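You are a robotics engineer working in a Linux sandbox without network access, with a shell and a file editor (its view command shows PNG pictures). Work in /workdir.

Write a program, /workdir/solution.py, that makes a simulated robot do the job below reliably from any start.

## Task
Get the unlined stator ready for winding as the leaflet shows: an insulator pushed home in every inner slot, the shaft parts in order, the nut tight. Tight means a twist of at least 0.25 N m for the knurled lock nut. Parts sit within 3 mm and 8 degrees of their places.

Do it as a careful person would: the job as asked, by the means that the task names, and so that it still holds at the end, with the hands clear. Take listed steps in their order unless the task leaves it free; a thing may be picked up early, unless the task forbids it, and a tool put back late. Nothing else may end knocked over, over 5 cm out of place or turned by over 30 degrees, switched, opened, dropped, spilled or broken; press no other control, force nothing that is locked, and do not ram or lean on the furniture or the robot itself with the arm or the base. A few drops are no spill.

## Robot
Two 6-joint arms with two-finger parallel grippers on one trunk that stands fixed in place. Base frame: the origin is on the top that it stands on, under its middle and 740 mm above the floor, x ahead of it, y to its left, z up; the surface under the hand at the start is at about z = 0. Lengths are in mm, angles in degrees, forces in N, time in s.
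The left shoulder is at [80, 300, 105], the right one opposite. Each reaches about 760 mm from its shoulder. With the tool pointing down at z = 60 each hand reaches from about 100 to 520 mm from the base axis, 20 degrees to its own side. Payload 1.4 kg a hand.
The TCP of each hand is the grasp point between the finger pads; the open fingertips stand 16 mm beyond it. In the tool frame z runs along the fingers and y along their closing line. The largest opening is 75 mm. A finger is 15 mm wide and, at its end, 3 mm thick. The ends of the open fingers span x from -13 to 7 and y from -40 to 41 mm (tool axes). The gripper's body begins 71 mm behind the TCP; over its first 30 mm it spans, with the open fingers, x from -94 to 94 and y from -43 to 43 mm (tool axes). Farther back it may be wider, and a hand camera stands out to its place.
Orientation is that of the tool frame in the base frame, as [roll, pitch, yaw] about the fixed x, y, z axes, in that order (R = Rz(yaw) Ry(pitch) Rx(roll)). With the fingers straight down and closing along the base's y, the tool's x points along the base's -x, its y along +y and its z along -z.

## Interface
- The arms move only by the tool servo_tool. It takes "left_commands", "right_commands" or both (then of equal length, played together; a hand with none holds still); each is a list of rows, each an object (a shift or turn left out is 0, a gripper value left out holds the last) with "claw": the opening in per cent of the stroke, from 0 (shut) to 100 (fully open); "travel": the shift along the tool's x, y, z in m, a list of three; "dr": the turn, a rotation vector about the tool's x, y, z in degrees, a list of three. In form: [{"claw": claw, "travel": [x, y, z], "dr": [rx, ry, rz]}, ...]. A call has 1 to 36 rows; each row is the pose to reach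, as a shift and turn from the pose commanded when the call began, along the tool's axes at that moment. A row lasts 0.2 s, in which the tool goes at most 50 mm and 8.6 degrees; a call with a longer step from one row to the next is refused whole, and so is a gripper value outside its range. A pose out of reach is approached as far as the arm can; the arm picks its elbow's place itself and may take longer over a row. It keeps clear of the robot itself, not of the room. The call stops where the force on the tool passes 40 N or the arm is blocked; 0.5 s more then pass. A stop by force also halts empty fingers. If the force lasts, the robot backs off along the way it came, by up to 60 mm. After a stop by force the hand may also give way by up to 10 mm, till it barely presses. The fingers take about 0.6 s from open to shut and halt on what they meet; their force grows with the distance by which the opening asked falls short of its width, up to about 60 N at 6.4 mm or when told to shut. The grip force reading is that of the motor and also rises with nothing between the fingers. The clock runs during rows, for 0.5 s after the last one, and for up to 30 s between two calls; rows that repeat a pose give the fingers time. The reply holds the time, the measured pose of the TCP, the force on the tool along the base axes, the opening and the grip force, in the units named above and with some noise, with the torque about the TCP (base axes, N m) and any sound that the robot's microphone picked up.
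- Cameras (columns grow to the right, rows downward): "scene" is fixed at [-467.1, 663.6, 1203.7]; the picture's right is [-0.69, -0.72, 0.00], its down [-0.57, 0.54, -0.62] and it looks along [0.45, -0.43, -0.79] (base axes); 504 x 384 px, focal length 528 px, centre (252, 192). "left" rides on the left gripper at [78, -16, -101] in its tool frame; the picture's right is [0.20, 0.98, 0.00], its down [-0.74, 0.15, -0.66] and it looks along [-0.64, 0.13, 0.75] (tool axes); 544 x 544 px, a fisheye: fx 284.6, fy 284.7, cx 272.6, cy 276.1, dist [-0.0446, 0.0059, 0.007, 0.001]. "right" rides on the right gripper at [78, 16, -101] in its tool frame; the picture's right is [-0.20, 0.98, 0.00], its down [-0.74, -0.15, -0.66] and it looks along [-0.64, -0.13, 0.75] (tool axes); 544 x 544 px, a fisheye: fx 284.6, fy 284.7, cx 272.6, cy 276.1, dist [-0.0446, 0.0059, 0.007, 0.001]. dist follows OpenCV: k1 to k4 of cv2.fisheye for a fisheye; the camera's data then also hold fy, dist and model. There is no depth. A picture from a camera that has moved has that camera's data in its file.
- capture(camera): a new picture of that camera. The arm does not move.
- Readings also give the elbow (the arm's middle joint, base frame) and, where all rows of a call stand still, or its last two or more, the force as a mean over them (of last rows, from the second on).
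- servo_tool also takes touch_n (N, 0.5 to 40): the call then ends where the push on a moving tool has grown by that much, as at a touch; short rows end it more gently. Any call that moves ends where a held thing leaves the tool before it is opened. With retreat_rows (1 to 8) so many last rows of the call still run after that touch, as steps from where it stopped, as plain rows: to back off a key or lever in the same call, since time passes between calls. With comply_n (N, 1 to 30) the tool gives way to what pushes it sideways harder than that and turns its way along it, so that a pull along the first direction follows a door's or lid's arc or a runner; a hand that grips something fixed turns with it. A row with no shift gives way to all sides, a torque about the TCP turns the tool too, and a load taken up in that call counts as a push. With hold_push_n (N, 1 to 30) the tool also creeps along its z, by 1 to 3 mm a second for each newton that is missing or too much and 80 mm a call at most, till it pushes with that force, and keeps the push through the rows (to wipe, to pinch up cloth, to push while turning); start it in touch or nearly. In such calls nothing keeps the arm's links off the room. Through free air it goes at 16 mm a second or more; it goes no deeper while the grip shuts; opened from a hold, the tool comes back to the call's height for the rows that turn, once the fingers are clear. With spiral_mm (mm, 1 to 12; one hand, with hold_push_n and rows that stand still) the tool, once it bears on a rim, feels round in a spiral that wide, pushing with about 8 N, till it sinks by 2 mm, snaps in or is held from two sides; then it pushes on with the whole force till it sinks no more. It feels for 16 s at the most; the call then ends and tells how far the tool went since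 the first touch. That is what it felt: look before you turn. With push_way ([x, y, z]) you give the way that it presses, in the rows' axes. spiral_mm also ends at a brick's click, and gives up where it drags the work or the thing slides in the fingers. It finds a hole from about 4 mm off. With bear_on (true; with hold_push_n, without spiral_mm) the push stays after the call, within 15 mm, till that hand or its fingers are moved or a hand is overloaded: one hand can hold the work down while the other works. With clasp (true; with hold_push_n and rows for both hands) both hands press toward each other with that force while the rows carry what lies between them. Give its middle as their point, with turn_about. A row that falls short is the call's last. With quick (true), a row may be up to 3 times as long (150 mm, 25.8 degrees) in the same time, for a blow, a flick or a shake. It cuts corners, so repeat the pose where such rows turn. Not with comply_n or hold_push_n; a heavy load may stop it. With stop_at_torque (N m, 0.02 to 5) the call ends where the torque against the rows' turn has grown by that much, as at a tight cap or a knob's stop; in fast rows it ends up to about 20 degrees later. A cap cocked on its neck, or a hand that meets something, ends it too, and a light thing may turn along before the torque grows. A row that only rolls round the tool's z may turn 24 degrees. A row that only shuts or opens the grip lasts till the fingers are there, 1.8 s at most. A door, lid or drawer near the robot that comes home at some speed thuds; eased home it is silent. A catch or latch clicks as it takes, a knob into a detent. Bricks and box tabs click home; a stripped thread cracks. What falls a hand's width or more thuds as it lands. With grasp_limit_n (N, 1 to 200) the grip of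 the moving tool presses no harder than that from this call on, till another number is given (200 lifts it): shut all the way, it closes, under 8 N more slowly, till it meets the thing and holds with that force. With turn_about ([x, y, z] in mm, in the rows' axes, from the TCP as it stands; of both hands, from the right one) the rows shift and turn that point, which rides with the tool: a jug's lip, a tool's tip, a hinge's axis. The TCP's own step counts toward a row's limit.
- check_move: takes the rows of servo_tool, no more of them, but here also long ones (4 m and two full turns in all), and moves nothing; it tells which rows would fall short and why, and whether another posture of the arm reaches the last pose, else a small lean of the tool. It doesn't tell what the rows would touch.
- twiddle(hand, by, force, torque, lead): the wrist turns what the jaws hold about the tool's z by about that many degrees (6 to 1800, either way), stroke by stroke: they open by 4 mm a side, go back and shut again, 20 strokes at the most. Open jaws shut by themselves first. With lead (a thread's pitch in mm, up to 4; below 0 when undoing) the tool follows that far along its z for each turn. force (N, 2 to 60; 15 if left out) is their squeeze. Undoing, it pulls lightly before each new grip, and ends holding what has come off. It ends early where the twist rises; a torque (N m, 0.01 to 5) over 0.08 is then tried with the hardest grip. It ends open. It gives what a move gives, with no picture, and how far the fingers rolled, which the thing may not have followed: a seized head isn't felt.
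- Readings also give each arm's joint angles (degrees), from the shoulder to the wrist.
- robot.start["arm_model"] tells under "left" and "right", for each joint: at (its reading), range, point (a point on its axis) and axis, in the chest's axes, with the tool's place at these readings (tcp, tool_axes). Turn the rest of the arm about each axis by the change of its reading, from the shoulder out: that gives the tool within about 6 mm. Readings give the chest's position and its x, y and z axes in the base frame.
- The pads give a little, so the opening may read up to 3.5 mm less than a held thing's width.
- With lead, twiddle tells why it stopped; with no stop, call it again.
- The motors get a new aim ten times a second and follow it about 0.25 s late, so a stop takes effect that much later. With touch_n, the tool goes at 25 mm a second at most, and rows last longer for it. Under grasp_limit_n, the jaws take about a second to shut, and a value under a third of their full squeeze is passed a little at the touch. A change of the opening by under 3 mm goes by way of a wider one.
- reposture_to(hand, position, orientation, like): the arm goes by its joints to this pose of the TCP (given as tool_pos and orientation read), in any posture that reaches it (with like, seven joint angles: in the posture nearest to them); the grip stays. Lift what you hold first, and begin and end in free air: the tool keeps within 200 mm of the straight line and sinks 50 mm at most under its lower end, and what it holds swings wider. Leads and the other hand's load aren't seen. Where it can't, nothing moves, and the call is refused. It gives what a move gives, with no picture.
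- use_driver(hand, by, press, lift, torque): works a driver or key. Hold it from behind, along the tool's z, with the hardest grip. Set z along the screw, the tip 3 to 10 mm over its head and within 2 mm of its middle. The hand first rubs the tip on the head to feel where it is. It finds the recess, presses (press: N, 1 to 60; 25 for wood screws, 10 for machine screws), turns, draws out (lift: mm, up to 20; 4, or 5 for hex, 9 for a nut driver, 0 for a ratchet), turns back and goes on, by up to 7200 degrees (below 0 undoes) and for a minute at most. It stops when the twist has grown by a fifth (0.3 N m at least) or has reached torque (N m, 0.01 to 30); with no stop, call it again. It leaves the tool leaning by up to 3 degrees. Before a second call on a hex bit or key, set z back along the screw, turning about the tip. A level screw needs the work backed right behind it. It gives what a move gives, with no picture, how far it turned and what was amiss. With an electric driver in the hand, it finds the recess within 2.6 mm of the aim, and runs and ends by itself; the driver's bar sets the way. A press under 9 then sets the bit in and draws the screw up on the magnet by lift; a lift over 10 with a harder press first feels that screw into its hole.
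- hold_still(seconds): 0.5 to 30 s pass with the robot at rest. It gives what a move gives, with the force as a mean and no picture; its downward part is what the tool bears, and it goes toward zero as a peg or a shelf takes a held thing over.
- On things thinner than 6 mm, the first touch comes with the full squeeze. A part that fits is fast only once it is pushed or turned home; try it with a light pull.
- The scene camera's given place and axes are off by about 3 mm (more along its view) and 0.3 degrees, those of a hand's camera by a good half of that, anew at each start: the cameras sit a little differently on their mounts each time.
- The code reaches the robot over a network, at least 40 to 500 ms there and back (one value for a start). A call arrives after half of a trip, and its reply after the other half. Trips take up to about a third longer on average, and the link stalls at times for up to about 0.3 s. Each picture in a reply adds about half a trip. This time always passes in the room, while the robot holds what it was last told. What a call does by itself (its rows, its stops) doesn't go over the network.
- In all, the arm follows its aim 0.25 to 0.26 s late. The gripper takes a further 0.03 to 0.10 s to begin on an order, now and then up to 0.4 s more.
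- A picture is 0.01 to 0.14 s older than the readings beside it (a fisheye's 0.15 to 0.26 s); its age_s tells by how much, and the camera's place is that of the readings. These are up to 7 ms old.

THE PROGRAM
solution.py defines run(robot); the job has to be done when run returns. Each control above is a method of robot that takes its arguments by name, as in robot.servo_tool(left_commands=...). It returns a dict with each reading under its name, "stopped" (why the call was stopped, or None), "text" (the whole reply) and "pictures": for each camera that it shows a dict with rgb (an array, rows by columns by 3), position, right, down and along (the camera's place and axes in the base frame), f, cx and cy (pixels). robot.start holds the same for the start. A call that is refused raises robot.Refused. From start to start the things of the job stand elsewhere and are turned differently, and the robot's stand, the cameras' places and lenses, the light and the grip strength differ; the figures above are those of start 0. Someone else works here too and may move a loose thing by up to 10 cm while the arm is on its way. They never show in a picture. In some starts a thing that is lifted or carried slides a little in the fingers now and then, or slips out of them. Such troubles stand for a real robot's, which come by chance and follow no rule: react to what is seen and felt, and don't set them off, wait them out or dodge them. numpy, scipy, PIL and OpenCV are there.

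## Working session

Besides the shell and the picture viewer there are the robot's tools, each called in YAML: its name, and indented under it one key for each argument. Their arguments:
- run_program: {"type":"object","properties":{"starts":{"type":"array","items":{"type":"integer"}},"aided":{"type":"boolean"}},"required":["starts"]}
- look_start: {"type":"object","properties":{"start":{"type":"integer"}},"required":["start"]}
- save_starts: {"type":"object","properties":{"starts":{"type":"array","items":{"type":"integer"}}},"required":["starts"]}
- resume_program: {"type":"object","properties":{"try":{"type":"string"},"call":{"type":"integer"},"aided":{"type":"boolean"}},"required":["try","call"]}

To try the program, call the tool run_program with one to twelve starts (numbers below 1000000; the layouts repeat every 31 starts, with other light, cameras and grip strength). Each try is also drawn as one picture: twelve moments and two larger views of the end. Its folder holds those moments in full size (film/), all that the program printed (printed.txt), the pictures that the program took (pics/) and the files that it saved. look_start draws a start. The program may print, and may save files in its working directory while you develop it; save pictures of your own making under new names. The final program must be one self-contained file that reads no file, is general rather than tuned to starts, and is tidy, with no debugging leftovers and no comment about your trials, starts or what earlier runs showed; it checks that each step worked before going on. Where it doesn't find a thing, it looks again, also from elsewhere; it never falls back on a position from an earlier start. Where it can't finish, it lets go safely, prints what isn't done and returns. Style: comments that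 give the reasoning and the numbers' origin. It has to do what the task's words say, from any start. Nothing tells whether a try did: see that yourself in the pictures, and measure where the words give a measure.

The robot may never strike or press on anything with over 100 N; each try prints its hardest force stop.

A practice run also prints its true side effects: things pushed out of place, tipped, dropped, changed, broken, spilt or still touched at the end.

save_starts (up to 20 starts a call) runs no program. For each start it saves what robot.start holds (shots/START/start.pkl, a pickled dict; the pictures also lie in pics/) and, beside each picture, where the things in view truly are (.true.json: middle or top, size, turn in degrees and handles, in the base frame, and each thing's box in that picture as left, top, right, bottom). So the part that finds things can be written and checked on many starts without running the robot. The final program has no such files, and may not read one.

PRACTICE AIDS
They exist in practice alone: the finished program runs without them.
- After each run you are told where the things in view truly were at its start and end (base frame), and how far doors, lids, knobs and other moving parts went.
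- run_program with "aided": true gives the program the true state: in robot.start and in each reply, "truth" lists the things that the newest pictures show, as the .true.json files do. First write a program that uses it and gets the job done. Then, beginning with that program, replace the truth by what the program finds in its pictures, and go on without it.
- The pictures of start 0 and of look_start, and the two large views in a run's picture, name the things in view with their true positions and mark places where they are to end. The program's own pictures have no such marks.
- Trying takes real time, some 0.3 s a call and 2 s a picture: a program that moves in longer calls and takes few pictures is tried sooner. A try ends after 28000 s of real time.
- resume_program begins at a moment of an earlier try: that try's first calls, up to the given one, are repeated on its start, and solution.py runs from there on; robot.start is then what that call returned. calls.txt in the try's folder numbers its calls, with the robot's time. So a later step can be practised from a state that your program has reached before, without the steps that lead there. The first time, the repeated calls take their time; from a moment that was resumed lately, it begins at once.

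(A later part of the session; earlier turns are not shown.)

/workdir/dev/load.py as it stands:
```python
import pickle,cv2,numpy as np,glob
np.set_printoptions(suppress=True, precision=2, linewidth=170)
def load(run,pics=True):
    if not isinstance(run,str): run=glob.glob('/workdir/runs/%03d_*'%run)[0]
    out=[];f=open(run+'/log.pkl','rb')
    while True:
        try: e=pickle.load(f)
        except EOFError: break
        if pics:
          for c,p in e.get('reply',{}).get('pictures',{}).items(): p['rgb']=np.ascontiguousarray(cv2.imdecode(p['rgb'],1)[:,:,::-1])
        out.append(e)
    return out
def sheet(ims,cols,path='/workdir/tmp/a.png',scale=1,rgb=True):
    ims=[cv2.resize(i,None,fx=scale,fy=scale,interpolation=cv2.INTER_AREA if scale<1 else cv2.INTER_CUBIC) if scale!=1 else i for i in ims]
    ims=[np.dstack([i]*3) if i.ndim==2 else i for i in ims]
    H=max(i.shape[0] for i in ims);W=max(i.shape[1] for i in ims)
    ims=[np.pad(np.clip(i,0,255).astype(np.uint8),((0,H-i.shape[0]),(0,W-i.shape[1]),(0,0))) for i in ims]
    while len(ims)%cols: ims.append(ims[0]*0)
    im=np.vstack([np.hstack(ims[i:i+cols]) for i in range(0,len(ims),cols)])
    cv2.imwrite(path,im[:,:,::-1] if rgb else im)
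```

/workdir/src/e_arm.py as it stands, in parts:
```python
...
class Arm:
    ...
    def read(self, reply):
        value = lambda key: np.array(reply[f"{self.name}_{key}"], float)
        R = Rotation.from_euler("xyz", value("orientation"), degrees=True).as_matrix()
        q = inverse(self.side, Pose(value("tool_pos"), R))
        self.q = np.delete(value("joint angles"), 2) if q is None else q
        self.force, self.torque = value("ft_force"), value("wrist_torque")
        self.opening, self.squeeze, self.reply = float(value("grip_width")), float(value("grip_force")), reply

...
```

```bash
cd /workdir; for s in 53 56; do echo == $s; grep -n -E "STEP|MISHAP|CAP|END" runs/027_start$s/printed.txt | cut -c1-170; done; cat dev/steps.py dev/truth.py dev/inhand.py
```

```text
== 53
3:STEP n=120 t=102 insulator [204.2 257.6  28. ] up left yaw -13 lean 12 -> 8
17:STEP n=143 t=182 insulator [406.  354.7  16. ] up left yaw 0 lean 5 -> 1
33:STEP n=168 t=220 insulator [269.5 -97.8  16. ] up left yaw 0 lean 10 -> 0
47:STEP n=191 t=256 insulator [301.6 283.7  16. ] up left yaw 0 lean 5 -> 9
69:STEP n=228 t=306 insulator [146.4 306.9  16. ] up left yaw -13 lean 12 -> 3
72:    229 MISHAP the left arm would come too near the robot itself
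73:STEP n=229 t=306 insulator [221.5 435.6  28. ] up left yaw 13 lean 12 -> 2
87:STEP n=253 t=340 insulator [174.2 458.3  16. ] up left yaw 0 lean 10 -> 12
102:STEP n=278 t=377 insulator [ 188.5 -145.1   28. ] up left yaw 0 lean 10 -> 13
119:STEP n=304 t=414 insulator [408.   30.1  16. ] up left yaw -69 lean 33 -> 5
135:STEP n=331 t=454 insulator [341.5 234.5  16. ] up left yaw -90 lean 33 -> 11
152:STEP n=361 t=504 insulator [357.7 -64.2  16. ] up left yaw 90 lean 33 -> 4
169:STEP n=389 t=548 insulator [ 292.6 -344.9   16. ] up right yaw 180 lean 34 -> 10
189:STEP n=430 t=611 insulator [ 178.9 -177.8   28. ] up right yaw 13 lean 24 -> 6
205:STEP n=460 t=656 insulator [ 168.6 -210.8   28. ] up right yaw -13 lean 24 -> 7
223:    486 MISHAP the insulator didn't go into slot 7
234:    500 MISHAP the insulator didn't go into slot 7
246:    515 MISHAP the insulator didn't go into slot 7
252:STEP n=527 t=761 insulator [300.7 -41.2  16. ] up left yaw 0 lean 5 -> 10
267:    548 MISHAP something is in the left hand's way
281:    564 MISHAP the insulator didn't go into slot 10
293:STEP n=584 t=841 insulator [146.4 306.9  16. ] up left yaw 0 lean 24 -> 7
317:    711 MISHAP no insulator is to be seen
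327:    819 MISHAP no insulator is to be seen
334:    918 MISHAP no insulator is to be seen
341:    1017 MISHAP no insulator is to be seen
342:END ['line 1 of the slots', 'push the insulators home', 'put on the red hub guard', 'put on the brass spacer', 'put on the green index plate', 'put on the black colla
== 56
3:STEP n=103 t=106 insulator [136.4 501.7  16. ] up left yaw 0 lean 5 -> 13
18:STEP n=127 t=172 insulator [354.1 194.2  26. ] up left yaw 0 lean 5 -> 12
33:STEP n=151 t=204 insulator [276.   78.7  16. ] up left yaw 0 lean 5 -> 0
50:STEP n=177 t=243 insulator [232.3 122.2  28. ] up left yaw 0 lean 0 -> 11
68:STEP n=204 t=285 insulator [231.8 156.5  28. ] up left yaw 0 lean 5 -> 1
83:STEP n=228 t=319 insulator [273.2 620.4  28. ] up left yaw 0 lean 0 -> 4
96:STEP n=250 t=349 insulator [280.8 652.8  28. ] up left yaw 0 lean 5 -> 3
111:STEP n=274 t=385 insulator [375.5 684.6  16. ] up left yaw 180 lean 34 -> 6
124:    299 MISHAP the stator didn't show where it was, and has been looked at again
133:STEP n=318 t=444 insulator [302.1 -15.   16. ] up left yaw 180 lean 34 -> 9
150:STEP n=348 t=493 insulator [241.4 211.   28. ] up left yaw 13 lean 12 -> 5
166:STEP n=376 t=541 insulator [171.8 645.6  16. ] up left yaw -69 lean 33 -> 8
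180:STEP n=399 t=576 insulator [164.6 424.4  16. ] up left yaw 90 lean 33 -> 2
195:STEP n=425 t=617 insulator [365.4 726.6  16. ] up left yaw 0 lean 34 -> ('bench', array([136.4, 100. ,   0. ]), 'up')
210:STEP n=449 t=661 insulator [132.3 100.   16. ] up left yaw 0 lean 12 -> 10
224:STEP n=472 t=694 insulator [407.1 389.3  16. ] up left yaw 180 lean 5 -> ('bench', array([368.2,  26.2,   0. ]), 'up')
235:STEP n=490 t=721 insulator [373.6  24.3  16. ] up left yaw 70 lean 33 -> 7
242:    500 MISHAP the left arm stopped: stopped in row 19 (left hand): the held thing left the tool; the commanded pose is now the measured one
254:    572 MISHAP no insulator is to be seen
261:    667 MISHAP no insulator is within reach
263:    710 MISHAP no insulator is within reach
264:END ['line 1 of the slots', 'push the insulators home', 'put on the red hub guard', 'put on the brass spacer', 'put on the green index plate', 'put on the black colla
import sys,re,glob
# one line per step of a printed.txt
for pat in sys.argv[1:]:
  pat,*rng=pat.split(':'); lo,hi=(int(rng[0]),int(rng[1])) if rng else (0,99999)
  for d in sorted(glob.glob('/workdir/runs/'+pat)):
    print('==',d.split('/')[-1]); cur=None; out=[]; last=None; rep=0
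    for l in open(d+'/printed.txt'):
        l=l.rstrip()
        m=re.match(r'STEP n=(\d+) t=(\d+) (.*?) \[(.*?)\] (\w+) (\w)\w+ yaw (-?\d+) lean (-?\d+) -> (.*)',l)
        if m:
            p=[round(float(x)) for x in m[4].split()]
            tg=m[9] if len(m[9])<5 else 'bench'+str([round(float(x)) for x in re.findall(r'-?\d+\.?\d*',m[9])[:2]])+('L' if 'lying' in m[9] else '')
            out.append([int(m[1]),'%s t%s %s %s %s%s y%s l%s>%s'%(m[1],m[2],m[3].split()[-1][:3],str(p).replace(' ',''),'LY ' if m[5]!='up' else '',m[6].upper(),m[7],m[8],tg)]); continue
        if not out: continue
        f=lambda s:[float(x) for x in re.findall(r'-?\d+\.?\d*',s)]
        w=l.split()
        if len(w)<2: continue
        if w[0]=='END' or w[0]=='Traceback' or w[0]=='CAP': out.append([out[-1][0],l[:150]]); continue
        a=None
        if w[1]=='match': a='m%.0f'%(float(w[2])*100)
        elif w[1]=='width': a='w%+.1f'%(float(w[2])-float(w[3]))
        elif w[1]=='in' and w[2]=='hand': v=f(l)[1:]; a='h%.0f(%.1f,%.1f,%.1f|%.0f)'%(v[0]*100,v[1],v[2],v[3],max(v[4:],key=abs))
        elif w[1]=='upright': a='u%.1f'%f(l)[3]
        elif w[1]=='wiggled': a='wig%.1f'%f(l)[1]
        elif w[1]=='pushed': a='P%.1f'%f(l)[-1]
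        elif w[1]=='put': a='put%s'%f(l)[1:4]
        elif w[1]=='inspect': a='INSP'
        elif w[1]=='stir': a='stir'
        elif w[1]=='found': a='found'
        elif w[1]=='MISHAP': a='!'+' '.join(w[2:]).replace('the ','').replace('insulator','ins')[:26]+'!'
        if a and not (a==last and a[0]=='!') and len(out[-1][1])<330: out[-1][1]+=' '+a
        if a: last=a
    for n,s in out:
        if lo<=n<=hi: print(s)
import sys
exec(open('/workdir/dev/load.py').read())
# changes in the true state: run[:lo:hi]
pat,*rng=sys.argv[1].split(':'); lo,hi=(int(rng[0]),int(rng[1])) if rng else (0,99999)
L=load('/workdir/runs/'+pat,False); known=[]
for e in L:
    T=e.get('reply',{}).get('truth')
    if not T: continue
    if len(sys.argv)>2 and e['n']==int(sys.argv[2]): print(T)
    new=[]
    for t in T:
        p=np.array(t.get('centre',t.get('top',[0,0,0])),float); name=t.get('name',t.get('thing','?'))
        if not any(n==name and np.linalg.norm(p-q)<2.5 for n,q in known):
            known.append((name,p)); new.append('%s%s/%s'%(name.split()[-1][:3],p.round().astype(int).tolist(),'%d,t%d'%(t.get('yaw',0),t.get('tilt',0))))
    if new and lo<=e['n']<=hi: print(e['n'],' '.join(new).replace(', ',','))
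import sys,re
exec(open('/workdir/dev/load.py').read())
src=''.join(open(f).read() for f in sorted(glob.glob('/workdir/src/*.py')))
log=lambda *a:None
exec(src)
np.set_printoptions(suppress=True, precision=1, linewidth=200)
import collections
G=collections.defaultdict(list)
for pat in sys.argv[1:]:
  for d in sorted(glob.glob('/workdir/runs/'+pat)):
    steps=[(int(m[1]),int(m[2]),int(m[3]),m[4]) for m in re.finditer(r'STEP n=(\d+) .* yaw (-?\d+) lean (-?\d+) -> (.*)',open(d+'/printed.txt').read())]
    L=load(d,False); T={e['n']:e['reply'].get('truth') for e in L if 'reply' in e}
    prior=None
    for e in L:
        if e['call']=='note' and e['shape']==5 and e['tag'] in('prior','hand','pick') and T.get(e['n']):
            P=Pose(*e['pose']); c=P.out(INSULATOR.middle)
            ts=[t for t in T[e['n']] if 'insul' in t['name']]
            t=min(ts,key=lambda t:norm(t['centre']-c))
            if norm(t['centre']-c)>9 or P.R[2,2]<.9: continue
            st=[s for s in steps if s[0]<=e['n']][-1]
            if e['tag']!='pick' and 'bench' in st[3]: continue
            err=np.r_[P.R.T@(c-t['centre']),wrap(heading(P.R[:,0])-t['yaw'])]
            kind='y0' if abs(st[1])<20 else 'flip' if abs(st[1])>160 else 'side'
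            if kind=='y0' and st[2]>=12: kind='y0neg'
            G[e['tag'],kind].append(err)
            if kind=='flip' and e['tag']!='pick': print(d[-7:],e['n'],e['tag'],err,t['tilt'],end=' | ' if e['tag']=='prior' else '\n')
for k in sorted(G): a=np.array(G[k]); print(k,len(a),a.mean(0),a.std(0),abs(a).max(0))
```

```bash
cd /workdir; python3 dev/steps.py '027_start53' '027_start56' | cut -c1-260; sed -n 205,316p runs/027_start53/printed.txt | cut -c1-170
```

```text
== 027_start53
120 t102 ins [204,258,28] L y-13 l12>8 m82 w-0.3 h64(0.5,0.6,-0.8|-0) u-7.9 P-0.2
143 t182 ins [406,355,16] L y0 l5>1 m76 w-1.1 h72(-0.5,-0.2,-1.1|-2) u-5.5 P-0.1
168 t220 ins [270,-98,16] L y0 l10>0 m73 w-0.7 h65(0.3,0.3,-0.1|-1) u-7.1 P-0.7
191 t256 ins [302,284,16] L y0 l5>9 m81 w-0.9 h52(-0.3,0.7,0.9|2) u-2.3 wig7.5 P0.9 INSP
228 t306 ins [146,307,16] L y-13 l12>3 !left arm would come too ne!
229 t306 ins [222,436,28] L y13 l12>2 m81 w+0.1 h83(1.0,0.5,-0.5|-2) u-7.0 P-0.1
253 t340 ins [174,458,16] L y0 l10>12 m82 w-0.3 h60(-0.6,0.3,-1.3|-2) u-4.7 P-0.5
278 t377 ins [188,-145,28] L y0 l10>13 m78 w-0.9 h58(-0.4,0.6,-1.0|-0) u-4.3 P-0.5
304 t414 ins [408,30,16] L y-69 l33>5 m87 w-0.6 h87(-0.1,0.1,0.1|3) u-6.3 P-0.8
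331 t454 ins [342,234,16] L y-90 l33>11 m88 w-1.5 h78(-0.4,-1.1,-0.6|1) u-6.3 P-0.9
361 t504 ins [358,-64,16] L y90 l33>4 m92 w-1.5 h68(-0.3,-2.6,-0.7|-2) u-6.2 P-0.5
389 t548 ins [293,-345,16] R y180 l34>10 m55 w-0.6 h30(-0.2,-0.2,-1.0|0) u-7.1 P6.0 INSP
430 t611 ins [179,-178,28] R y13 l24>6 m87 w-0.4 h72(1.0,-0.4,0.4|-2) u-5.1 P-2.6
460 t656 ins [169,-211,28] R y-13 l24>7 m87 w-0.7 h71(0.7,0.1,0.5|-0) u-3.5 wig3.7 wig3.4 !ins didn't go into slot 7! h66(0.6,0.2,0.5|0) u-3.2 wig3.6 wig3.4 !ins didn't go into slot 7! h67(0.4,0.3,0.4|-1) u-3.2 wig3.7 wig3.6 !ins didn't go into slot 7! h67(0.9
527 t761 ins [301,-41,16] L y0 l5>10 m78 w-0.7 h27(-2.0,0.4,-0.3|3) !something is in left hand'! h22(-4.5,1.0,-0.9|6) u-5.6 wig5.7 wig5.7 !ins didn't go into slot 10! h33(-10.3,0.9,-2.9|10) u-7.8 P0.5
584 t841 ins [146,307,16] L y0 l24>7 m86 w-0.8 h55(0.7,-0.1,0.5|-0) u-5.2 wig10.3 P-0.5 INSP !no ins is to be seen! P-2.6 INSP !no ins is to be seen! INSP !no ins is to be seen! INSP !no ins is to be seen!
END ['line 1 of the slots', 'push the insulators home', 'put on the red hub guard', 'put on the brass spacer', 'put on the green index plate', 'put on
== 027_start56
103 t106 ins [136,502,16] L y0 l5>13 m83 w-1.0 h50(0.3,0.0,-0.7|-2) u-7.7 P-0.9
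127 t172 ins [354,194,26] L y0 l5>12 m87 w-0.7 h48(1.1,-0.1,-1.7|-3) u-6.9 P-1.4
151 t204 ins [276,79,16] L y0 l5>0 m77 w-0.8 h67(0.3,-0.2,-0.8|-2) u-4.4 wig9.0 P-1.2
177 t243 ins [232,122,28] L y0 l0>11 m76 w-0.5 h42(-1.5,0.9,-1.8|2) u-4.3 wig9.5 P-0.9
204 t285 ins [232,156,28] L y0 l5>1 m73 w-0.7 h65(1.2,0.7,-0.9|-4) u-4.6 wig9.5 P-1.4
228 t319 ins [273,620,28] L y0 l0>4 m81 w-0.8 h77(0.4,0.3,0.6|-2) u-7.6 P-0.8
250 t349 ins [281,653,28] L y0 l5>3 m81 w-0.8 h77(0.5,0.2,-1.1|-3) u-6.3 P-1.1
274 t385 ins [376,685,16] L y180 l34>6 m83 w-0.6 INSP !stator didn't show where i! h58(0.9,-0.3,-0.8|-0) u-5.3 P-0.9
318 t444 ins [302,-15,16] L y180 l34>9 m59 w-0.8 h68(0.9,-0.2,-1.4|2) u-4.5 wig8.8 P-1.1
348 t493 ins [241,211,28] L y13 l12>5 m75 w-0.7 h70(0.4,0.0,0.7|-1) u-4.4 wig8.0 P-1.3
376 t541 ins [172,646,16] L y-69 l33>8 m89 w-0.9 h80(-0.7,0.8,-0.6|1) u-4.1 P-1.6
399 t576 ins [165,424,16] L y90 l33>2 m91 w-1.6 h92(-0.5,-1.5,0.1|-2) u-7.5 P-1.2
425 t617 ins [365,727,16] L y0 l34>bench[136, 100] m81 w-0.6 h45(0.1,0.5,-0.6|-2) put[0.3, -0.0, -0.5]
449 t661 ins [132,100,16] L y0 l12>10 m82 w-0.8 h55(-1.3,0.2,-0.7|-2) u-6.2 P-1.5
472 t694 ins [407,389,16] L y180 l5>bench[368, 26] m64 w-0.5 h43(-0.7,0.1,-0.6|3) put[1.6, 0.3, -0.0]
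490 t721 ins [374,24,16] L y70 l33>7 m88 w-0.9 !left arm stopped: stopped ! INSP INSP !no ins is to be seen! INSP !no ins is within reach!
END ['line 1 of the slots', 'push the insulators home', 'put on the red hub guard', 'put on the brass spacer', 'put on the green index plate', 'put on
STEP n=460 t=656 insulator [ 168.6 -210.8   28. ] up right yaw -13 lean 24 -> 7
    465 match 0.87
    465 close look True [0.4 0.7 0.  0.  0.  0.4]
    467 settle 1.61 [ 0.4  0.5 -0.2 -0.  -0.   0.6] [-0.1 -0.3 -0.3 -0.1  0.1  0. ]
    468 settle 1.31 [-0.4 -0.   0.1  0.1 -0.  -0.4] [ 0.2  0.  -0.4 -0.1  0.1  0.4]
    469 width 14.1 14.79
    475 lock 12 [ 0.9 -0.8  0.7]
    478 lock 13 [ 0.7 -0.5  1. ]
    478 prior [ 0.4  0.   0.5  0.2  0.1 -0. ]
    478 in hand 0.71 [ 0.7  0.1  0.5  0.  -0.4 -0. ]
    480 settle 1.54 [-0.1 -0.3  0.   0.1 -0.2 -0.3] [ 0.1  0.  -0.4 -0.1  0.1  0.3]
    481 settle 1.54 [-0.1 -0.3  0.2 -0.2  0.2 -0.2] [ 0.  -0.1 -0.3 -0.  -0.1  0.1]
    482 settle 1.03 [ 0.1 -0.2  0.1 -0.   0.1  0.3] [-0.  -0.3 -0.2 -0.1  0.   0. ]
    483 upright [-2.4 -0.3 -3.5 -0.3  0.6 -0.2]
    484 wiggled 3.73
    485 down [-2.6 -2.1 -3.5 -0.4  0.9  0.2]
    486 wiggled 3.37
the insulator didn't go into slot 7
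    486 MISHAP the insulator didn't go into slot 7
    491 lock 12 [-0.9  0.   0.9]
    494 lock 13 [-0.3  0.3  1. ]
    494 prior [ 0.7  0.1  0.5  0.  -0.4 -0. ]
    494 in hand 0.66 [ 0.6  0.2  0.5  0.2  0.1 -0. ]
    496 settle 0.97 [-0.1  0.1 -0.   0.2 -0.  -0.1] [-0.  -0.3 -0.2 -0.1  0.   0.1]
    497 upright [-3.4 -0.7 -3.2 -0.2  0.9 -0.4]
    498 wiggled 3.65
    499 down [-3.8 -0.1 -3.6  0.1  0.7  0. ]
    500 wiggled 3.41
the insulator didn't go into slot 7
    500 MISHAP the insulator didn't go into slot 7
    505 lock 12 [-0.1 -0.2  0.4]
    508 lock 13 [-0.3  0.3  0.7]
    508 prior [ 0.6  0.2  0.5  0.2  0.1 -0. ]
    508 in hand 0.67 [ 0.4  0.3  0.4 -0.1 -0.9 -0. ]
    510 settle 0.91 [-0.  -0.  -0.2  0.2 -0.1  0. ] [-0.  -0.3 -0.2 -0.1  0.   0.1]
    511 upright [-3.3 -1.4 -3.2 -0.6  0.4 -0.2]
    512 wiggled 3.68
    513 down [-3.3 -0.9 -3.6 -0.1  0.5 -0.1]
    514 wiggled 3.59
    515 down [-3.1 -0.7 -3.6 -0.1  0.6 -0.1]
the insulator didn't go into slot 7
    515 MISHAP the insulator didn't go into slot 7
    520 prior [ 0.4  0.3  0.4 -0.1 -0.9 -0. ]
    520 in hand 0.67 [ 0.9  0.6  0.4 -0.2 -1.6 -0. ]
    522 settle 2.96 [-0.   0.5  0.2 -0.  -0.2  0.1] [-0.  -0.3 -0.2 -0.   0.   0.1]
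    523 settle 1.69 [ 0.1 -0.1  0.4 -0.2  0.1  0.1] [-0.  -0.1 -0.1 -0.1 -0.1  0.1]
    524 put down [ 0.7 -1.2 -2.1 -0.3 -0.   0. ]
STEP n=527 t=761 insulator [300.7 -41.2  16. ] up left yaw 0 lean 5 -> 10
    532 match 0.78
    532 close look True [-1.4  0.7 -0.  -0.   0.  -7.8]
    534 settle 0.56 [ 0.   0.  -0.1  0.2  0.  -0. ] [-0.1 -0.   0.2 -0.3  0.1 -0.1]
    535 width 14.1 14.8
    539 lock 12 [-0.2  0.4 -0.2]
    542 lock 13 [-0.3  0.1  0.2]
    542 prior [-0.5  0.  -0.1  0.   0.2  0.1]
    542 in hand 0.27 [-2.   0.4 -0.3  0.   2.7  0.1]
    544 settle 24.48 [ 0.3  3.1  1.5 -1.1 -0.6 -0. ] [-0.  -0.   0.1 -0.3  0.1 -0.1]
    545 settle 24.3 [-0.1  2.4  1.3  1.7  0.8  0.1] [ 0.1  1.   1.  -0.9 -0.3 -0.2]
    546 settle 25.53 [-0.5  1.8  1.3  2.7  0.9  0.1] [ 0.1  1.   1.   0.1  0.2 -0.1]
    547 settle 24.74 [-0.2  1.3  1.5  2.6  1.4  0.1] [-0.2  1.   1.   1.   0.7 -0.1]
    548 settle 23.48 [-0.1  1.4  1.   3.1  1.4 -0.3] [-0.3  1.   1.   1.   1.   0. ]
something is in the left hand's way
    548 MISHAP something is in the left hand's way
    552 lock 12 [-0.4 -0.3  0.7]
    555 lock 12 [-0.4  0.1  0. ]
    555 prior [-2.   0.4 -0.3  0.   2.7  0.1]
    555 in hand 0.22 [-4.5  1.  -0.9  0.   5.7  0.1]
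    557 settle 1.83 [-0.1 -0.2  0.1 -0.4 -0.3  0. ] [-0.  -0.   0.1 -0.3  0.1 -0.1]
    558 settle 1.22 [ 0.3 -0.1  0.2 -0.5  0.4  0.5] [-0.1 -0.2  0.2 -0.5 -0.1 -0.1]
    559 upright [-10.1  -1.7  -5.6  -0.4   1.9   0.1]
    560 down [-10.   -1.4  -5.8   0.2  -0.   -0. ]
    561 wiggled 5.66
    562 down [-9.5 -1.  -5.7  0.1 -0.2  0.1]
    563 wiggled 5.68
    564 down [-8.3 -0.  -5.8  0.2 -0.1  0.1]
the insulator didn't go into slot 10
    564 MISHAP the insulator didn't go into slot 10
    569 lock 11 [-0.5  0.3  0.1]
    572 lock 12 [-0.4  0.1  0.2]
    572 prior [-4.5  1.  -0.9  0.   5.7  0.1]
    572 in hand 0.33 [-10.3   0.9  -2.9   0.1  10.4   0.1]
    574 settle 2.38 [ 0.3  0.2  0.1 -0.1  0.2  0.3] [-0.  -0.2  0.2 -0.6 -0.  -0. ]
    575 settle 1.58 [-0.2 -0.2  0.2 -0.2  0.  -0.4] [ 0.2 -0.1  0.3 -0.6  0.1  0.2]
    576 settle 1.81 [-0.2 -0.1  0.4 -0.  -0.2 -0.2] [ 0.  -0.2  0.4 -0.7  0.1 -0.1]
    577 settle 0.51 [ 0.   0.7 -0.8  0.8  0.1  0.2] [-0.1 -0.3  0.6 -0.7 -0.1 -0.2]
    578 upright [-12.3  -2.8  -7.8  -1.    2.3   0.3]
    579 down [-12.4  -2.2  -8.   -0.    0.1  -0.1]
    583 pushed [4.3 6.3 0.5] 6.01 left 0.49
STEP n=584 t=841 insulator [146.4 306.9  16. ] up left yaw 0 lean 24 -> 7
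    587 match 0.86
    587 close look True [-0.5 -0.1  0.   0.   0.  -2. ]
    589 settle 1.48 [-0.4 -0.2 -0.1  0.3  0.1 -0.2] [-0.1 -0.1  0.4 -0.6 -0.  -0.1]
    590 settle 3.1 [ 0.2  0.2 -0.8  0.5  0.1  0.1] [-0.3 -0.2  0.4 -0.4  0.  -0.3]
    591 settle 0.67 [-0.1  0.2 -0.2  0.1  0.1 -0.1] [-0.2 -0.1 -0.1 -0.1  0.1 -0.2]
    593 width 14.0 14.8
    599 lock 12 [0.1 0.5 0.7]
    602 lock 11 [0.3 0.1 0.5]
    602 prior [ 0.8  0.   0.5  0.  -0.2 -0.1]
    602 in hand 0.55 [ 0.7 -0.1  0.5  0.   0.  -0.1]
    604 settle 2.67 [ 0.3  0.1  0.1 -0.1 -0.3  0.1] [-0.2 -0.1 -0.1 -0.   0.1 -0.2]
    605 settle 0.85 [-0.1 -0.1  0.2 -0.  -0.   0.1] [-0.  -0.  -0.1 -0.1 -0.1 -0.2]
    606 upright [-0.3 -0.6 -5.2 -0.2 -0.2  0. ]
    607 down [-0.4 -0.8 -5.1 -0.3  0.1 -0.1]
    608 wiggled 10.31
    609 down [  0.7  -1.  -10.3  -0.7  -0.3  -0.3]
    613 pushed [ 2.  -1.1 -0.5] 0.45 left -0.51
    623 inspect 3 [[-0.8  0.2 -0.5]
 [-0.4  0.2 -0.4]
 [-0.4  0.3 -0.4]]
    623 cuffs [[ 7.3  7.1  8.7  3.1  9.2  8.9  8.8  8.9  7.2  4.9  3.   6.3  4.7  7.7]
 [-0.5 -1.  -0.5 15.   1.5 -0.5  0.5  1.  -0.5  0.  15.5  0.   0.5  0.5]]
no insulator is to be seen
```

```bash
cd /workdir; export OMP_NUM_THREADS=1; python3 dev/truth.py 027_start53:380:700 | cut -c1-250; ls runs/027_start53/ | head -80 | tr '\n' ' '; cat dev/spy.py; sed -n 169,204p runs/027_start53/printed.txt | cut -c1-170
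```

```text
380 ins[263,131,98]/115,t11
381 ins[265,132,89]/115,t2
382 ins[265,132,85]/115,t2
383 ins[265,131,73]/116,t0
400 ins[289,-348,27]/118,t2
401 ins[291,-348,51]/118,t3
403 ins[285,37,185]/-99,t2
406 ins[285,38,139]/-98,t2
409 ins[285,36,110]/-99,t11
411 ins[283,36,99]/-99,t2
412 ins[283,33,95]/-99,t2
418 ins[287,43,91]/-129,t37
439 ins[179,-177,51]/-16,t1
441 ins[241,107,229]/169,t13
443 ins[237,100,177]/170,t4
446 ins[237,100,131]/170,t0
449 ins[236,100,100]/169,t9
451 ins[238,101,98]/170,t9
453 ins[240,100,91]/169,t1
454 ins[240,101,88]/170,t2
455 ins[240,101,73]/168,t0
470 ins[174,-207,52]/-19,t1
472 ins[239,85,200]/-170,t5
474 ins[238,83,178]/-170,t1
477 ins[238,80,130]/-170,t1
480 ins[238,80,99]/-171,t11
483 ins[244,80,94]/-171,t0
486 ins[242,84,94]/-171,t1
488 ins[242,84,117]/-173,t1
490 ins[241,79,175]/-172,t1
493 ins[241,79,131]/-172,t0
504 ins[243,80,181]/-172,t1
519 ins[302,-39,50]/-36,t1
522 ins[302,-39,29]/-35,t1
524 ins[301,-41,16]/-36,t1
536 ins[300,-41,35]/-37,t1
538 ins[287,42,171]/-87,t8
541 ins[285,44,127]/-87,t3
544 ins[288,45,124]/-87,t9
545 ins[291,35,124]/-85,t7 ins[289,39,92]/-138,t37
546 ins[292,30,123]/-85,t15
551 ins[287,49,178]/-81,t32 ins[290,43,91]/-114,t42
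554 ins[287,51,136]/-84,t37
557 ins[282,49,103]/-85,t23 ins[293,40,91]/-108,t40
559 ins[282,59,96]/-84,t36
560 ins[292,38,88]/-107,t64
566 ins[285,56,119]/-84,t33
571 ins[285,49,138]/-84,t33
574 ins[284,46,108]/-85,t18
575 ins[282,44,107]/-85,t18
579 ins[293,34,85]/-140,t83
580 ins[278,52,95]/-58,t54
581 ins[276,53,93]/-50,t57
584 ins[275,68,90]/-49,t63
594 ins[149,309,40]/58,t1
596 ins[273,145,211]/-130,t18
601 ins[242,81,133]/-164,t0
606 ins[240,80,91]/-164,t1
608 ins[240,80,86]/-165,t1
610 ins[240,80,73]/-167,t0
calls.txt film film.png log.pkl pics printed.txt solution.py spy_0123_pick.jpg spy_0133_hand.jpg spy_0146_pick.jpg spy_0156_hand.jpg spy_0171_pick.jpg spy_0181_hand.jpg spy_0194_pick.jpg spy_0204_hand.jpg spy_0228_inspect.jpg spy_0232_pick.jpg spy_0242_hand.jpg spy_0256_pick.jpg spy_0267_hand.jpg spy_0281_pick.jpg spy_0293_hand.jpg spy_0307_pick.jpg spy_0318_hand.jpg spy_0334_pick.jpg spy_0348_hand.jpg spy_0364_pick.jpg spy_0378_hand.jpg spy_0394_pick.jpg spy_0407_hand.jpg spy_0430_inspect.jpg spy_0435_pick.jpg spy_0447_hand.jpg spy_0465_pick.jpg spy_0478_hand.jpg spy_0494_hand.jpg spy_0508_hand.jpg spy_0520_hand.jpg spy_0532_pick.jpg spy_0542_hand.jpg spy_0555_hand.jpg spy_0572_hand.jpg spy_0587_pick.jpg spy_0602_hand.jpg spy_0623_inspect.jpg spy_0731_inspect.jpg spy_0830_inspect.jpg spy_0929_inspect.jpg state_120.pkl state_143.pkl state_168.pkl state_191.pkl state_228.pkl state_229.pkl state_253.pkl state_278.pkl state_304.pkl state_331.pkl state_361.pkl state_389.pkl state_430.pkl state_460.pkl state_527.pkl state_584.pkl state_614.pkl state_711.pkl state_720.pkl state_819.pkl state_918.pkl import sys,glob,cv2,numpy as np
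exec(open('/workdir/dev/load.py').read())
fs=[]
tag=sys.argv[1]
for r in sys.argv[2:]:
    r,*rng=r.split(':'); lo,hi=(int(rng[0]),int(rng[1])) if rng else (0,9999)
    for d in sorted(glob.glob('/workdir/runs/'+r)):
        fs+=[f for f in sorted(glob.glob(d+'/spy_*%s*.jpg'%(tag if tag!='all' else ''))) if lo<=int(f.split('spy_')[1][:4])<=hi]
print(len(fs)); sheet([cv2.imread(f) for f in fs[:28]],min(7,len(fs)),rgb=False,scale=0.8 if len(fs)>12 else 1)
STEP n=389 t=548 insulator [ 292.6 -344.9   16. ] up right yaw 180 lean 34 -> 10
    394 match 0.55
    394 close look True [ 1.9 -9.8  0.   0.   0.  10.2]
    398 settle 3.41 [ 0.1 -0.2 -0.3  0.1  0.2  0.4] [0. 0. 0. 0. 0. 0.]
    399 settle 1.53 [ 0.   0.2  0.1 -0.6  0.  -0. ] [ 0.1 -0.1 -0.2  0.   0.1  0.2]
    400 width 14.2 14.8
    404 lock 8 [-0.7 -0.2 -0. ]
    407 lock 8 [ 0.  -0.4  0.7]
    407 prior [-0.1 -0.1 -1.4 -0.  -0.1  0.3]
    407 in hand 0.3 [-0.2 -0.2 -1.  -0.  -0.1  0.3]
    409 settle 1.26 [-0.1 -0.2  0.1 -0.1 -0.2 -0. ] [ 0.1 -0.1 -0.2 -0.1  0.1  0.2]
    410 settle 0.66 [ 0.1 -0.1  0.2 -0.2  0.1  0.1] [ 0.  -0.2 -0.1 -0.1 -0.   0.2]
    411 upright [ 0.2 -2.2 -7.1 -0.4 -0.3  0.1]
    412 down [  3.5  -2.5 -12.   -0.3  -0.9  -0.1]
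    418 pushed [-13.4   5.8   6. ] 12.04 left 6.0
    430 inspect 3 [[-0.3  0.  -0.4]
 [-0.5  0.2 -0.3]
 [-0.4  0.4 -0.3]]
    430 cuffs [[ 7.4  7.1  8.8  2.9  9.1  8.9  1.1  2.6  8.7  7.5  1.4  5.7  4.4  7.8]
 [ 0.5 -1.  -0.5 15.   0.  -0.5 10.  15.5 -0.5  0.  15.5 -0.5  0.5  0. ]]
STEP n=430 t=611 insulator [ 178.9 -177.8   28. ] up right yaw 13 lean 24 -> 6
    435 match 0.87
    435 close look True [-1.1 -0.2  0.   0.   0.   5.6]
    437 settle 0.76 [ 0.2  0.2 -0.3  0.2  0.  -0.2] [ 0.1 -0.2 -0.1 -0.2  0.   0.2]
    438 width 14.4 14.79
    444 lock 13 [-0.3 -2.5 -0.1]
    447 lock 11 [ 0.5 -0.1  0.7]
    447 prior [0.3 0.1 0.4 0.  0.  0.4]
    447 in hand 0.72 [ 1.  -0.4  0.4  0.5 -1.9  0.4]
    449 settle 1.84 [-0.2  0.2 -0.3  0.1  0.1 -0.2] [ 0.1 -0.2 -0.2 -0.2  0.   0.2]
    450 settle 1.33 [-0.2 -0.1  0.2 -0.1 -0.1 -0.2] [-0.  -0.1 -0.4 -0.1  0.1  0. ]
    451 settle 1.65 [ 0.1 -0.2 -0.1  0.   0.2  0.3] [-0.1 -0.1 -0.2 -0.2  0.  -0.1]
    452 settle 1.45 [-0.1 -0.1 -0.1  0.3 -0.3 -0.2] [-0.1 -0.2 -0.2 -0.2  0.1  0.1]
    453 upright [ 0.8 -0.6 -5.1 -0.3 -0.6 -0.3]
    454 down [ 1.2 -0.3 -7.8 -0.1  0.1  0.3]
    459 pushed [ 1.2  2.3 -2.6] 11.76 left -2.63
```

```bash
cd /workdir; export OMP_NUM_THREADS=1; cat dev/load.py dev/off.py; python3 dev/spy.py all '027_start53:390:610'; python3 - <<'E'
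exec(open('/workdir/dev/load.py').read())
L=load('/workdir/runs/027_start53',False)
for e in L:
    if 'reply' in e and (452<=e['n']<=459 or 477<=e['n']<=499) and 'right_ft_force' in e['reply']:
        r=e['reply']; T=r.get('truth') or []
        t=[t for t in T if 'insul' in t['name'] and t['centre'][2]>80 and t['centre'][0]<260]
        print(e['n'],e['call'],r['right_tool_pos'],r['right_orientation'],r['right_ft_force'],r['right_grip_width'],r['right_grip_force'],[(x['centre'],x['yaw'],x.get('tilt')) for x in t], np.delete(r['right_joint angles'],2))
E
```

```text
import pickle,cv2,numpy as np,glob
np.set_printoptions(suppress=True, precision=2, linewidth=170)
def load(run,pics=True):
    if not isinstance(run,str): run=glob.glob('/workdir/runs/%03d_*'%run)[0]
    out=[];f=open(run+'/log.pkl','rb')
    while True:
        try: e=pickle.load(f)
        except EOFError: break
        if pics:
          for c,p in e.get('reply',{}).get('pictures',{}).items(): p['rgb']=np.ascontiguousarray(cv2.imdecode(p['rgb'],1)[:,:,::-1])
        out.append(e)
    return out
def sheet(ims,cols,path='/workdir/tmp/a.png',scale=1,rgb=True):
    ims=[cv2.resize(i,None,fx=scale,fy=scale,interpolation=cv2.INTER_AREA if scale<1 else cv2.INTER_CUBIC) if scale!=1 else i for i in ims]
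    ims=[np.dstack([i]*3) if i.ndim==2 else i for i in ims]
    H=max(i.shape[0] for i in ims);W=max(i.shape[1] for i in ims)
    ims=[np.pad(np.clip(i,0,255).astype(np.uint8),((0,H-i.shape[0]),(0,W-i.shape[1]),(0,0))) for i in ims]
    while len(ims)%cols: ims.append(ims[0]*0)
    im=np.vstack([np.hstack(ims[i:i+cols]) for i in range(0,len(ims),cols)])
    cv2.imwrite(path,im[:,:,::-1] if rgb else im)
import glob, time, sys, os
for f in sorted(glob.glob('/workdir/src/*.py')) + ['/workdir/dev/load.py']: exec(compile(open(f).read(), f, 'exec'))
class FakeRobot:
    class Refused(Exception): pass
def rebuild(run, cal=True):
    L = load(run); rb = FakeRobot(); rb.start = L[0]['reply']
    arms = [Arm(rb, 'left'), Arm(rb, 'right')]; by = {a.name: a for a in arms}
    views = []; truth = {}
    for i, e in enumerate(L):
        for t in e.get('reply', {}).get('truth', []): truth[(t['name'], tuple(t['centre']))] = t
        if e['call'] == 'note' and 'stance' in e:
            n, q, way = e['stance']; a = by[n]
            v = View(L[i - 1]['reply']['pictures'][n], a, Stance(a.side, q, way)); v.truth = L[i - 1]['reply'].get('truth'); views.append(v)
    f = run + '/cal2.pkl'
    if not os.path.exists(f):
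        stator = None; S = []
        for v in views:
            st = search_stator(v, stator)
            if st is not None: stator = st; S.append(Sighting(v, stator))
        stator = calibrate(arms, stator, S)
        pickle.dump(([a.model.errors for a in arms], stator.p, stator.R), open(f, 'wb'))
    E, p, R = pickle.load(open(f, 'rb'))
    for a, e in zip(arms, E): a.model = ArmModel(a.side, e)
    for v in views: v.pose = v.stance.camera(v.arm.model)
    return arms, Pose(p, R), views, list(truth.values())
RUNS = sorted(glob.glob('/workdir/runs/015_start*'), key=lambda r: int(r.split('start')[1]))
KIND = {'slot i': INSULATOR, 'red hu': GUARD, 'brass ': SPACER, 'green ': PLATE, 'black ': COLLAR, 'knurle': NUT}
def kind(t): return KIND.get(t['name'][:6]) if t['size'][2] < 50 else None
def overlay(v, shape, pose, half=40, k=3, color=(255, 0, 255), base=None):
    u = np.round(v.pixels(pose.out(shape.middle))) if base is None else base
    im = cv2.resize(cv2.getRectSubPix(v.rgb, (2 * half + 1,) * 2, tuple(map(float, np.clip(u, 0, 543)))), None, fx=k, fy=k, interpolation=cv2.INTER_CUBIC)
    P, N = outline(v, shape, pose); ok = v.shows(pose.out(P))
    for p, o in zip((v.pixels(pose.out(P)) - u + half + 0.5) * k - 0.5, ok): cv2.circle(im, tuple(np.round(p).astype(int)), 1 if k > 2 else 0, color if o else (255, 255, 0), -1)
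    return im
def put(im, s): cv2.putText(im, s, (2, 12), 0, 0.42, (255, 255, 0)); return im
def scene_of(run, stator):
    k, P, clear, racks, boards, behind = pickle.load(open(run + '/scene.pkl', 'rb'))
    sc = Scene(stator); sc.clear, sc.behind, sc.boards = clear, behind, boards; sc.racks = [Pose(*r) for r in racks]
    sc.things = [Thing((SHAFT_PARTS + [INSULATOR])[i], Pose(p, R), f) for i, (p, R, f) in zip(k, P)]
    return sc
def gname(shape, g):
    R = g.tool.R; return 'g%d(yaw %d lean %d)' % (grasps(shape).index(g), heading(-R[:, 0]), math.degrees(math.acos(-R[2, 2])))

_ALL = SHAFT_PARTS + [INSULATOR]
def log(*a): pass
def spy(*a): pass
class _A: pass
def notes(pattern, tag):
    """(run, n, view, shape, pose, truth) for each spy note."""
    for run in sorted(glob.glob('/workdir/runs/' + pattern)):
        L = load(run, pics=False); last = None
        for e in L:
            if e['call'] == 'capture': last = e
            if e['call'] == 'note' and e.get('tag') == tag and 'cam' in e:
                a = _A(); a.name = e['arm']; a.side = 1 if a.name == 'left' else -1; a.model = ArmModel(a.side, e['errors']); a.opening = e['opening']
                p = dict(last['reply']['pictures'][a.name]); p['rgb'] = np.ascontiguousarray(cv2.imdecode(p['rgb'], 1)[:, :, ::-1])
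                v = View(p, a, Stance(a.side, HOME, np.zeros(6))); v.pose = Pose(*e['cam']); shape = _ALL[e['shape']]; pose = Pose(*e['pose']); v.note = e
                c = pose.out(shape.middle); tr = [t for t in last['reply'].get('truth', []) if norm(t['centre'] - c) < 12]
                yield os.path.basename(run), e['n'], v, shape, pose, tr[0] if tr else None
16
452 servo_tool [242.7, 90.9, 120.6] [-177.6, -12.0, -3.7] [0.6, 5.2, 2.5] 14.3 21.3 [([238.0, 102.0, 99.0], 169.0, 9)] [  74.9   28.2   73.2   73.8  101.3 -102.1]
453 servo_tool [240.6, 91.0, 111.1] [-179.6, -22.2, -3.1] [0.1, 0.7, 1.5] 14.3 21.2 [([240.0, 100.0, 91.0], 169.0, 1)] [ 79.   28.6  78.5  69.3 111.9 -98.7]
454 servo_tool [239.7, 91.1, 108.3] [180.0, -22.9, -2.2] [1.1, 3.3, 2.6] 14.3 21.6 [([240.0, 101.0, 88.0], 170.0, 2)] [ 79.3  28.6  79.5  68.4 112.7 -99.1]
455 servo_tool [241.3, 90.9, 108.1] [-180.0, -23.0, -2.5] [-1.0, 1.9, -0.9] 23.0 0.2 [] [ 79.1  28.6  79.4  68.4 112.7 -99.1]
456 servo_tool [240.7, 91.3, 108.3] [-180.0, -23.0, -2.4] [0.0, 2.4, 0.1] 20.9 0.1 [] [ 79.2  28.6  79.4  68.4 112.7 -99.1]
457 servo_tool [240.8, 92.1, 124.6] [-179.7, -23.3, -2.3] [-0.3, -0.8, -2.3] 20.9 0.1 [] [ 79.3  28.3  76.3  71.5 113.  -99.3]
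458 servo_tool [241.5, 90.2, 128.0] [-179.3, -8.9, -0.6] [-1.8, -5.3, -2.6] 7.5 0.1 [] [  73.9   29.4   68.8   78.7   98.4 -105.9]
459 servo_tool [238.3, 88.4, 103.7] [179.4, -7.8, -0.3] [1.1, -1.9, 7.1] 7.5 0.5 [] [  73.9   30.    73.1   75.4   97.6 -105.8]
477 servo_tool [240.2, 68.1, 148.8] [-179.5, -20.7, -2.6] [-0.1, 6.3, 1.6] 14.0 23.1 [([238.0, 80.0, 130.0], -170.0, 1)] [  77.8   22.9   77.5   75.4  110.4 -100.4]
480 servo_tool [242.9, 69.1, 120.7] [177.4, -10.4, -2.2] [1.5, 6.0, 2.1] 14.0 22.8 [([238.0, 80.0, 99.0], -171.0, 11)] [  73.8   27.7   73.4   78.8  100.7 -103.7]
481 servo_tool [242.2, 68.6, 120.8] [177.3, -10.0, -2.1] [0.9, 5.0, 2.1] 14.0 22.5 [([237.0, 79.0, 100.0], -171.0, 12)] [  73.8   27.8   73.1   79.3  100.3 -103.9]
482 servo_tool [243.7, 68.8, 121.4] [177.4, -10.1, -1.8] [0.5, 5.1, 2.4] 14.0 22.9 [([239.0, 80.0, 100.0], -170.0, 12)] [  73.6   27.8   73.2   79.1  100.5 -104.3]
483 servo_tool [243.4, 69.5, 112.9] [-179.5, -21.6, -2.8] [1.6, 4.4, 1.9] 14.0 22.5 [([244.0, 80.0, 94.0], -171.0, 0)] [  77.7   23.5   85.3   67.   111.2 -100.4]
484 servo_tool [243.9, 70.1, 112.4] [-179.1, -21.6, -3.1] [0.4, 4.4, 3.2] 14.0 23.0 [([243.0, 82.0, 94.0], -171.0, 1)] [  77.6   23.4   85.4   66.6  111.1 -100.3]
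485 servo_tool [244.3, 70.5, 112.2] [-179.3, -21.8, -2.7] [-0.7, 3.0, 6.1] 14.0 22.9 [([243.0, 82.0, 94.0], -170.0, 1)] [  77.6   23.5   85.5   66.4  111.3 -100.6]
486 servo_tool [243.9, 71.8, 112.8] [-178.9, -21.4, -3.1] [0.0, 6.8, 3.2] 14.0 22.9 [([242.0, 84.0, 94.0], -171.0, 1)] [  77.6   23.6   85.1   66.6  110.9 -100.3]
487 servo_tool [243.7, 72.1, 113.1] [-178.8, -21.5, -3.1] [0.9, 3.3, 0.0] 14.0 22.7 [([242.0, 84.0, 94.0], -171.0, 1)] [  77.7   23.6   85.1   66.5  111.  -100.3]
488 servo_tool [243.8, 71.4, 136.6] [-178.3, -21.6, -3.3] [-0.1, -1.3, -2.0] 13.8 22.3 [([242.0, 84.0, 117.0], -173.0, 1)] [  77.6   22.8   80.9   70.9  111.  -100.4]
490 servo_tool [242.5, 67.0, 193.9] [-179.1, -21.5, -2.6] [-0.7, -5.0, -1.9] 13.8 22.1 [([241.0, 79.0, 175.0], -172.0, 1)] [  77.6   23.8   66.3   85.1  111.  -100.8]
493 servo_tool [242.9, 67.4, 150.2] [-179.3, -21.4, -2.4] [0.4, 4.2, 0.3] 13.8 21.9 [([241.0, 79.0, 131.0], -172.0, 0)] [  77.6   22.4   78.3   74.7  110.9 -100.9]
496 servo_tool [242.2, 69.8, 122.7] [177.7, -9.7, -2.0] [1.1, 5.8, 1.2] 13.8 21.9 [([237.0, 80.0, 101.0], -173.0, 12)] [  73.6   27.7   72.8   79.4  100.  -104.2]
497 servo_tool [243.4, 70.8, 113.2] [-179.5, -21.3, -2.9] [1.2, 5.0, 2.1] 13.8 21.7 [([244.0, 81.0, 94.0], -173.0, 0)] [  77.6   23.8   84.6   67.4  110.9 -100.3]
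498 servo_tool [244.4, 69.8, 112.6] [-179.7, -21.0, -2.6] [-1.5, 6.1, 3.7] 13.8 22.7 [([243.0, 81.0, 94.0], -173.0, 0)] [  77.4   23.7   84.8   67.3  110.6 -100.8]
499 servo_tool [245.2, 69.8, 112.3] [-179.9, -21.1, -2.5] [-1.5, 0.2, 4.6] 13.8 22.0 [([243.0, 81.0, 94.0], -172.0, 0)] [  77.3   23.8   84.8   67.3  110.7 -101. ]
```

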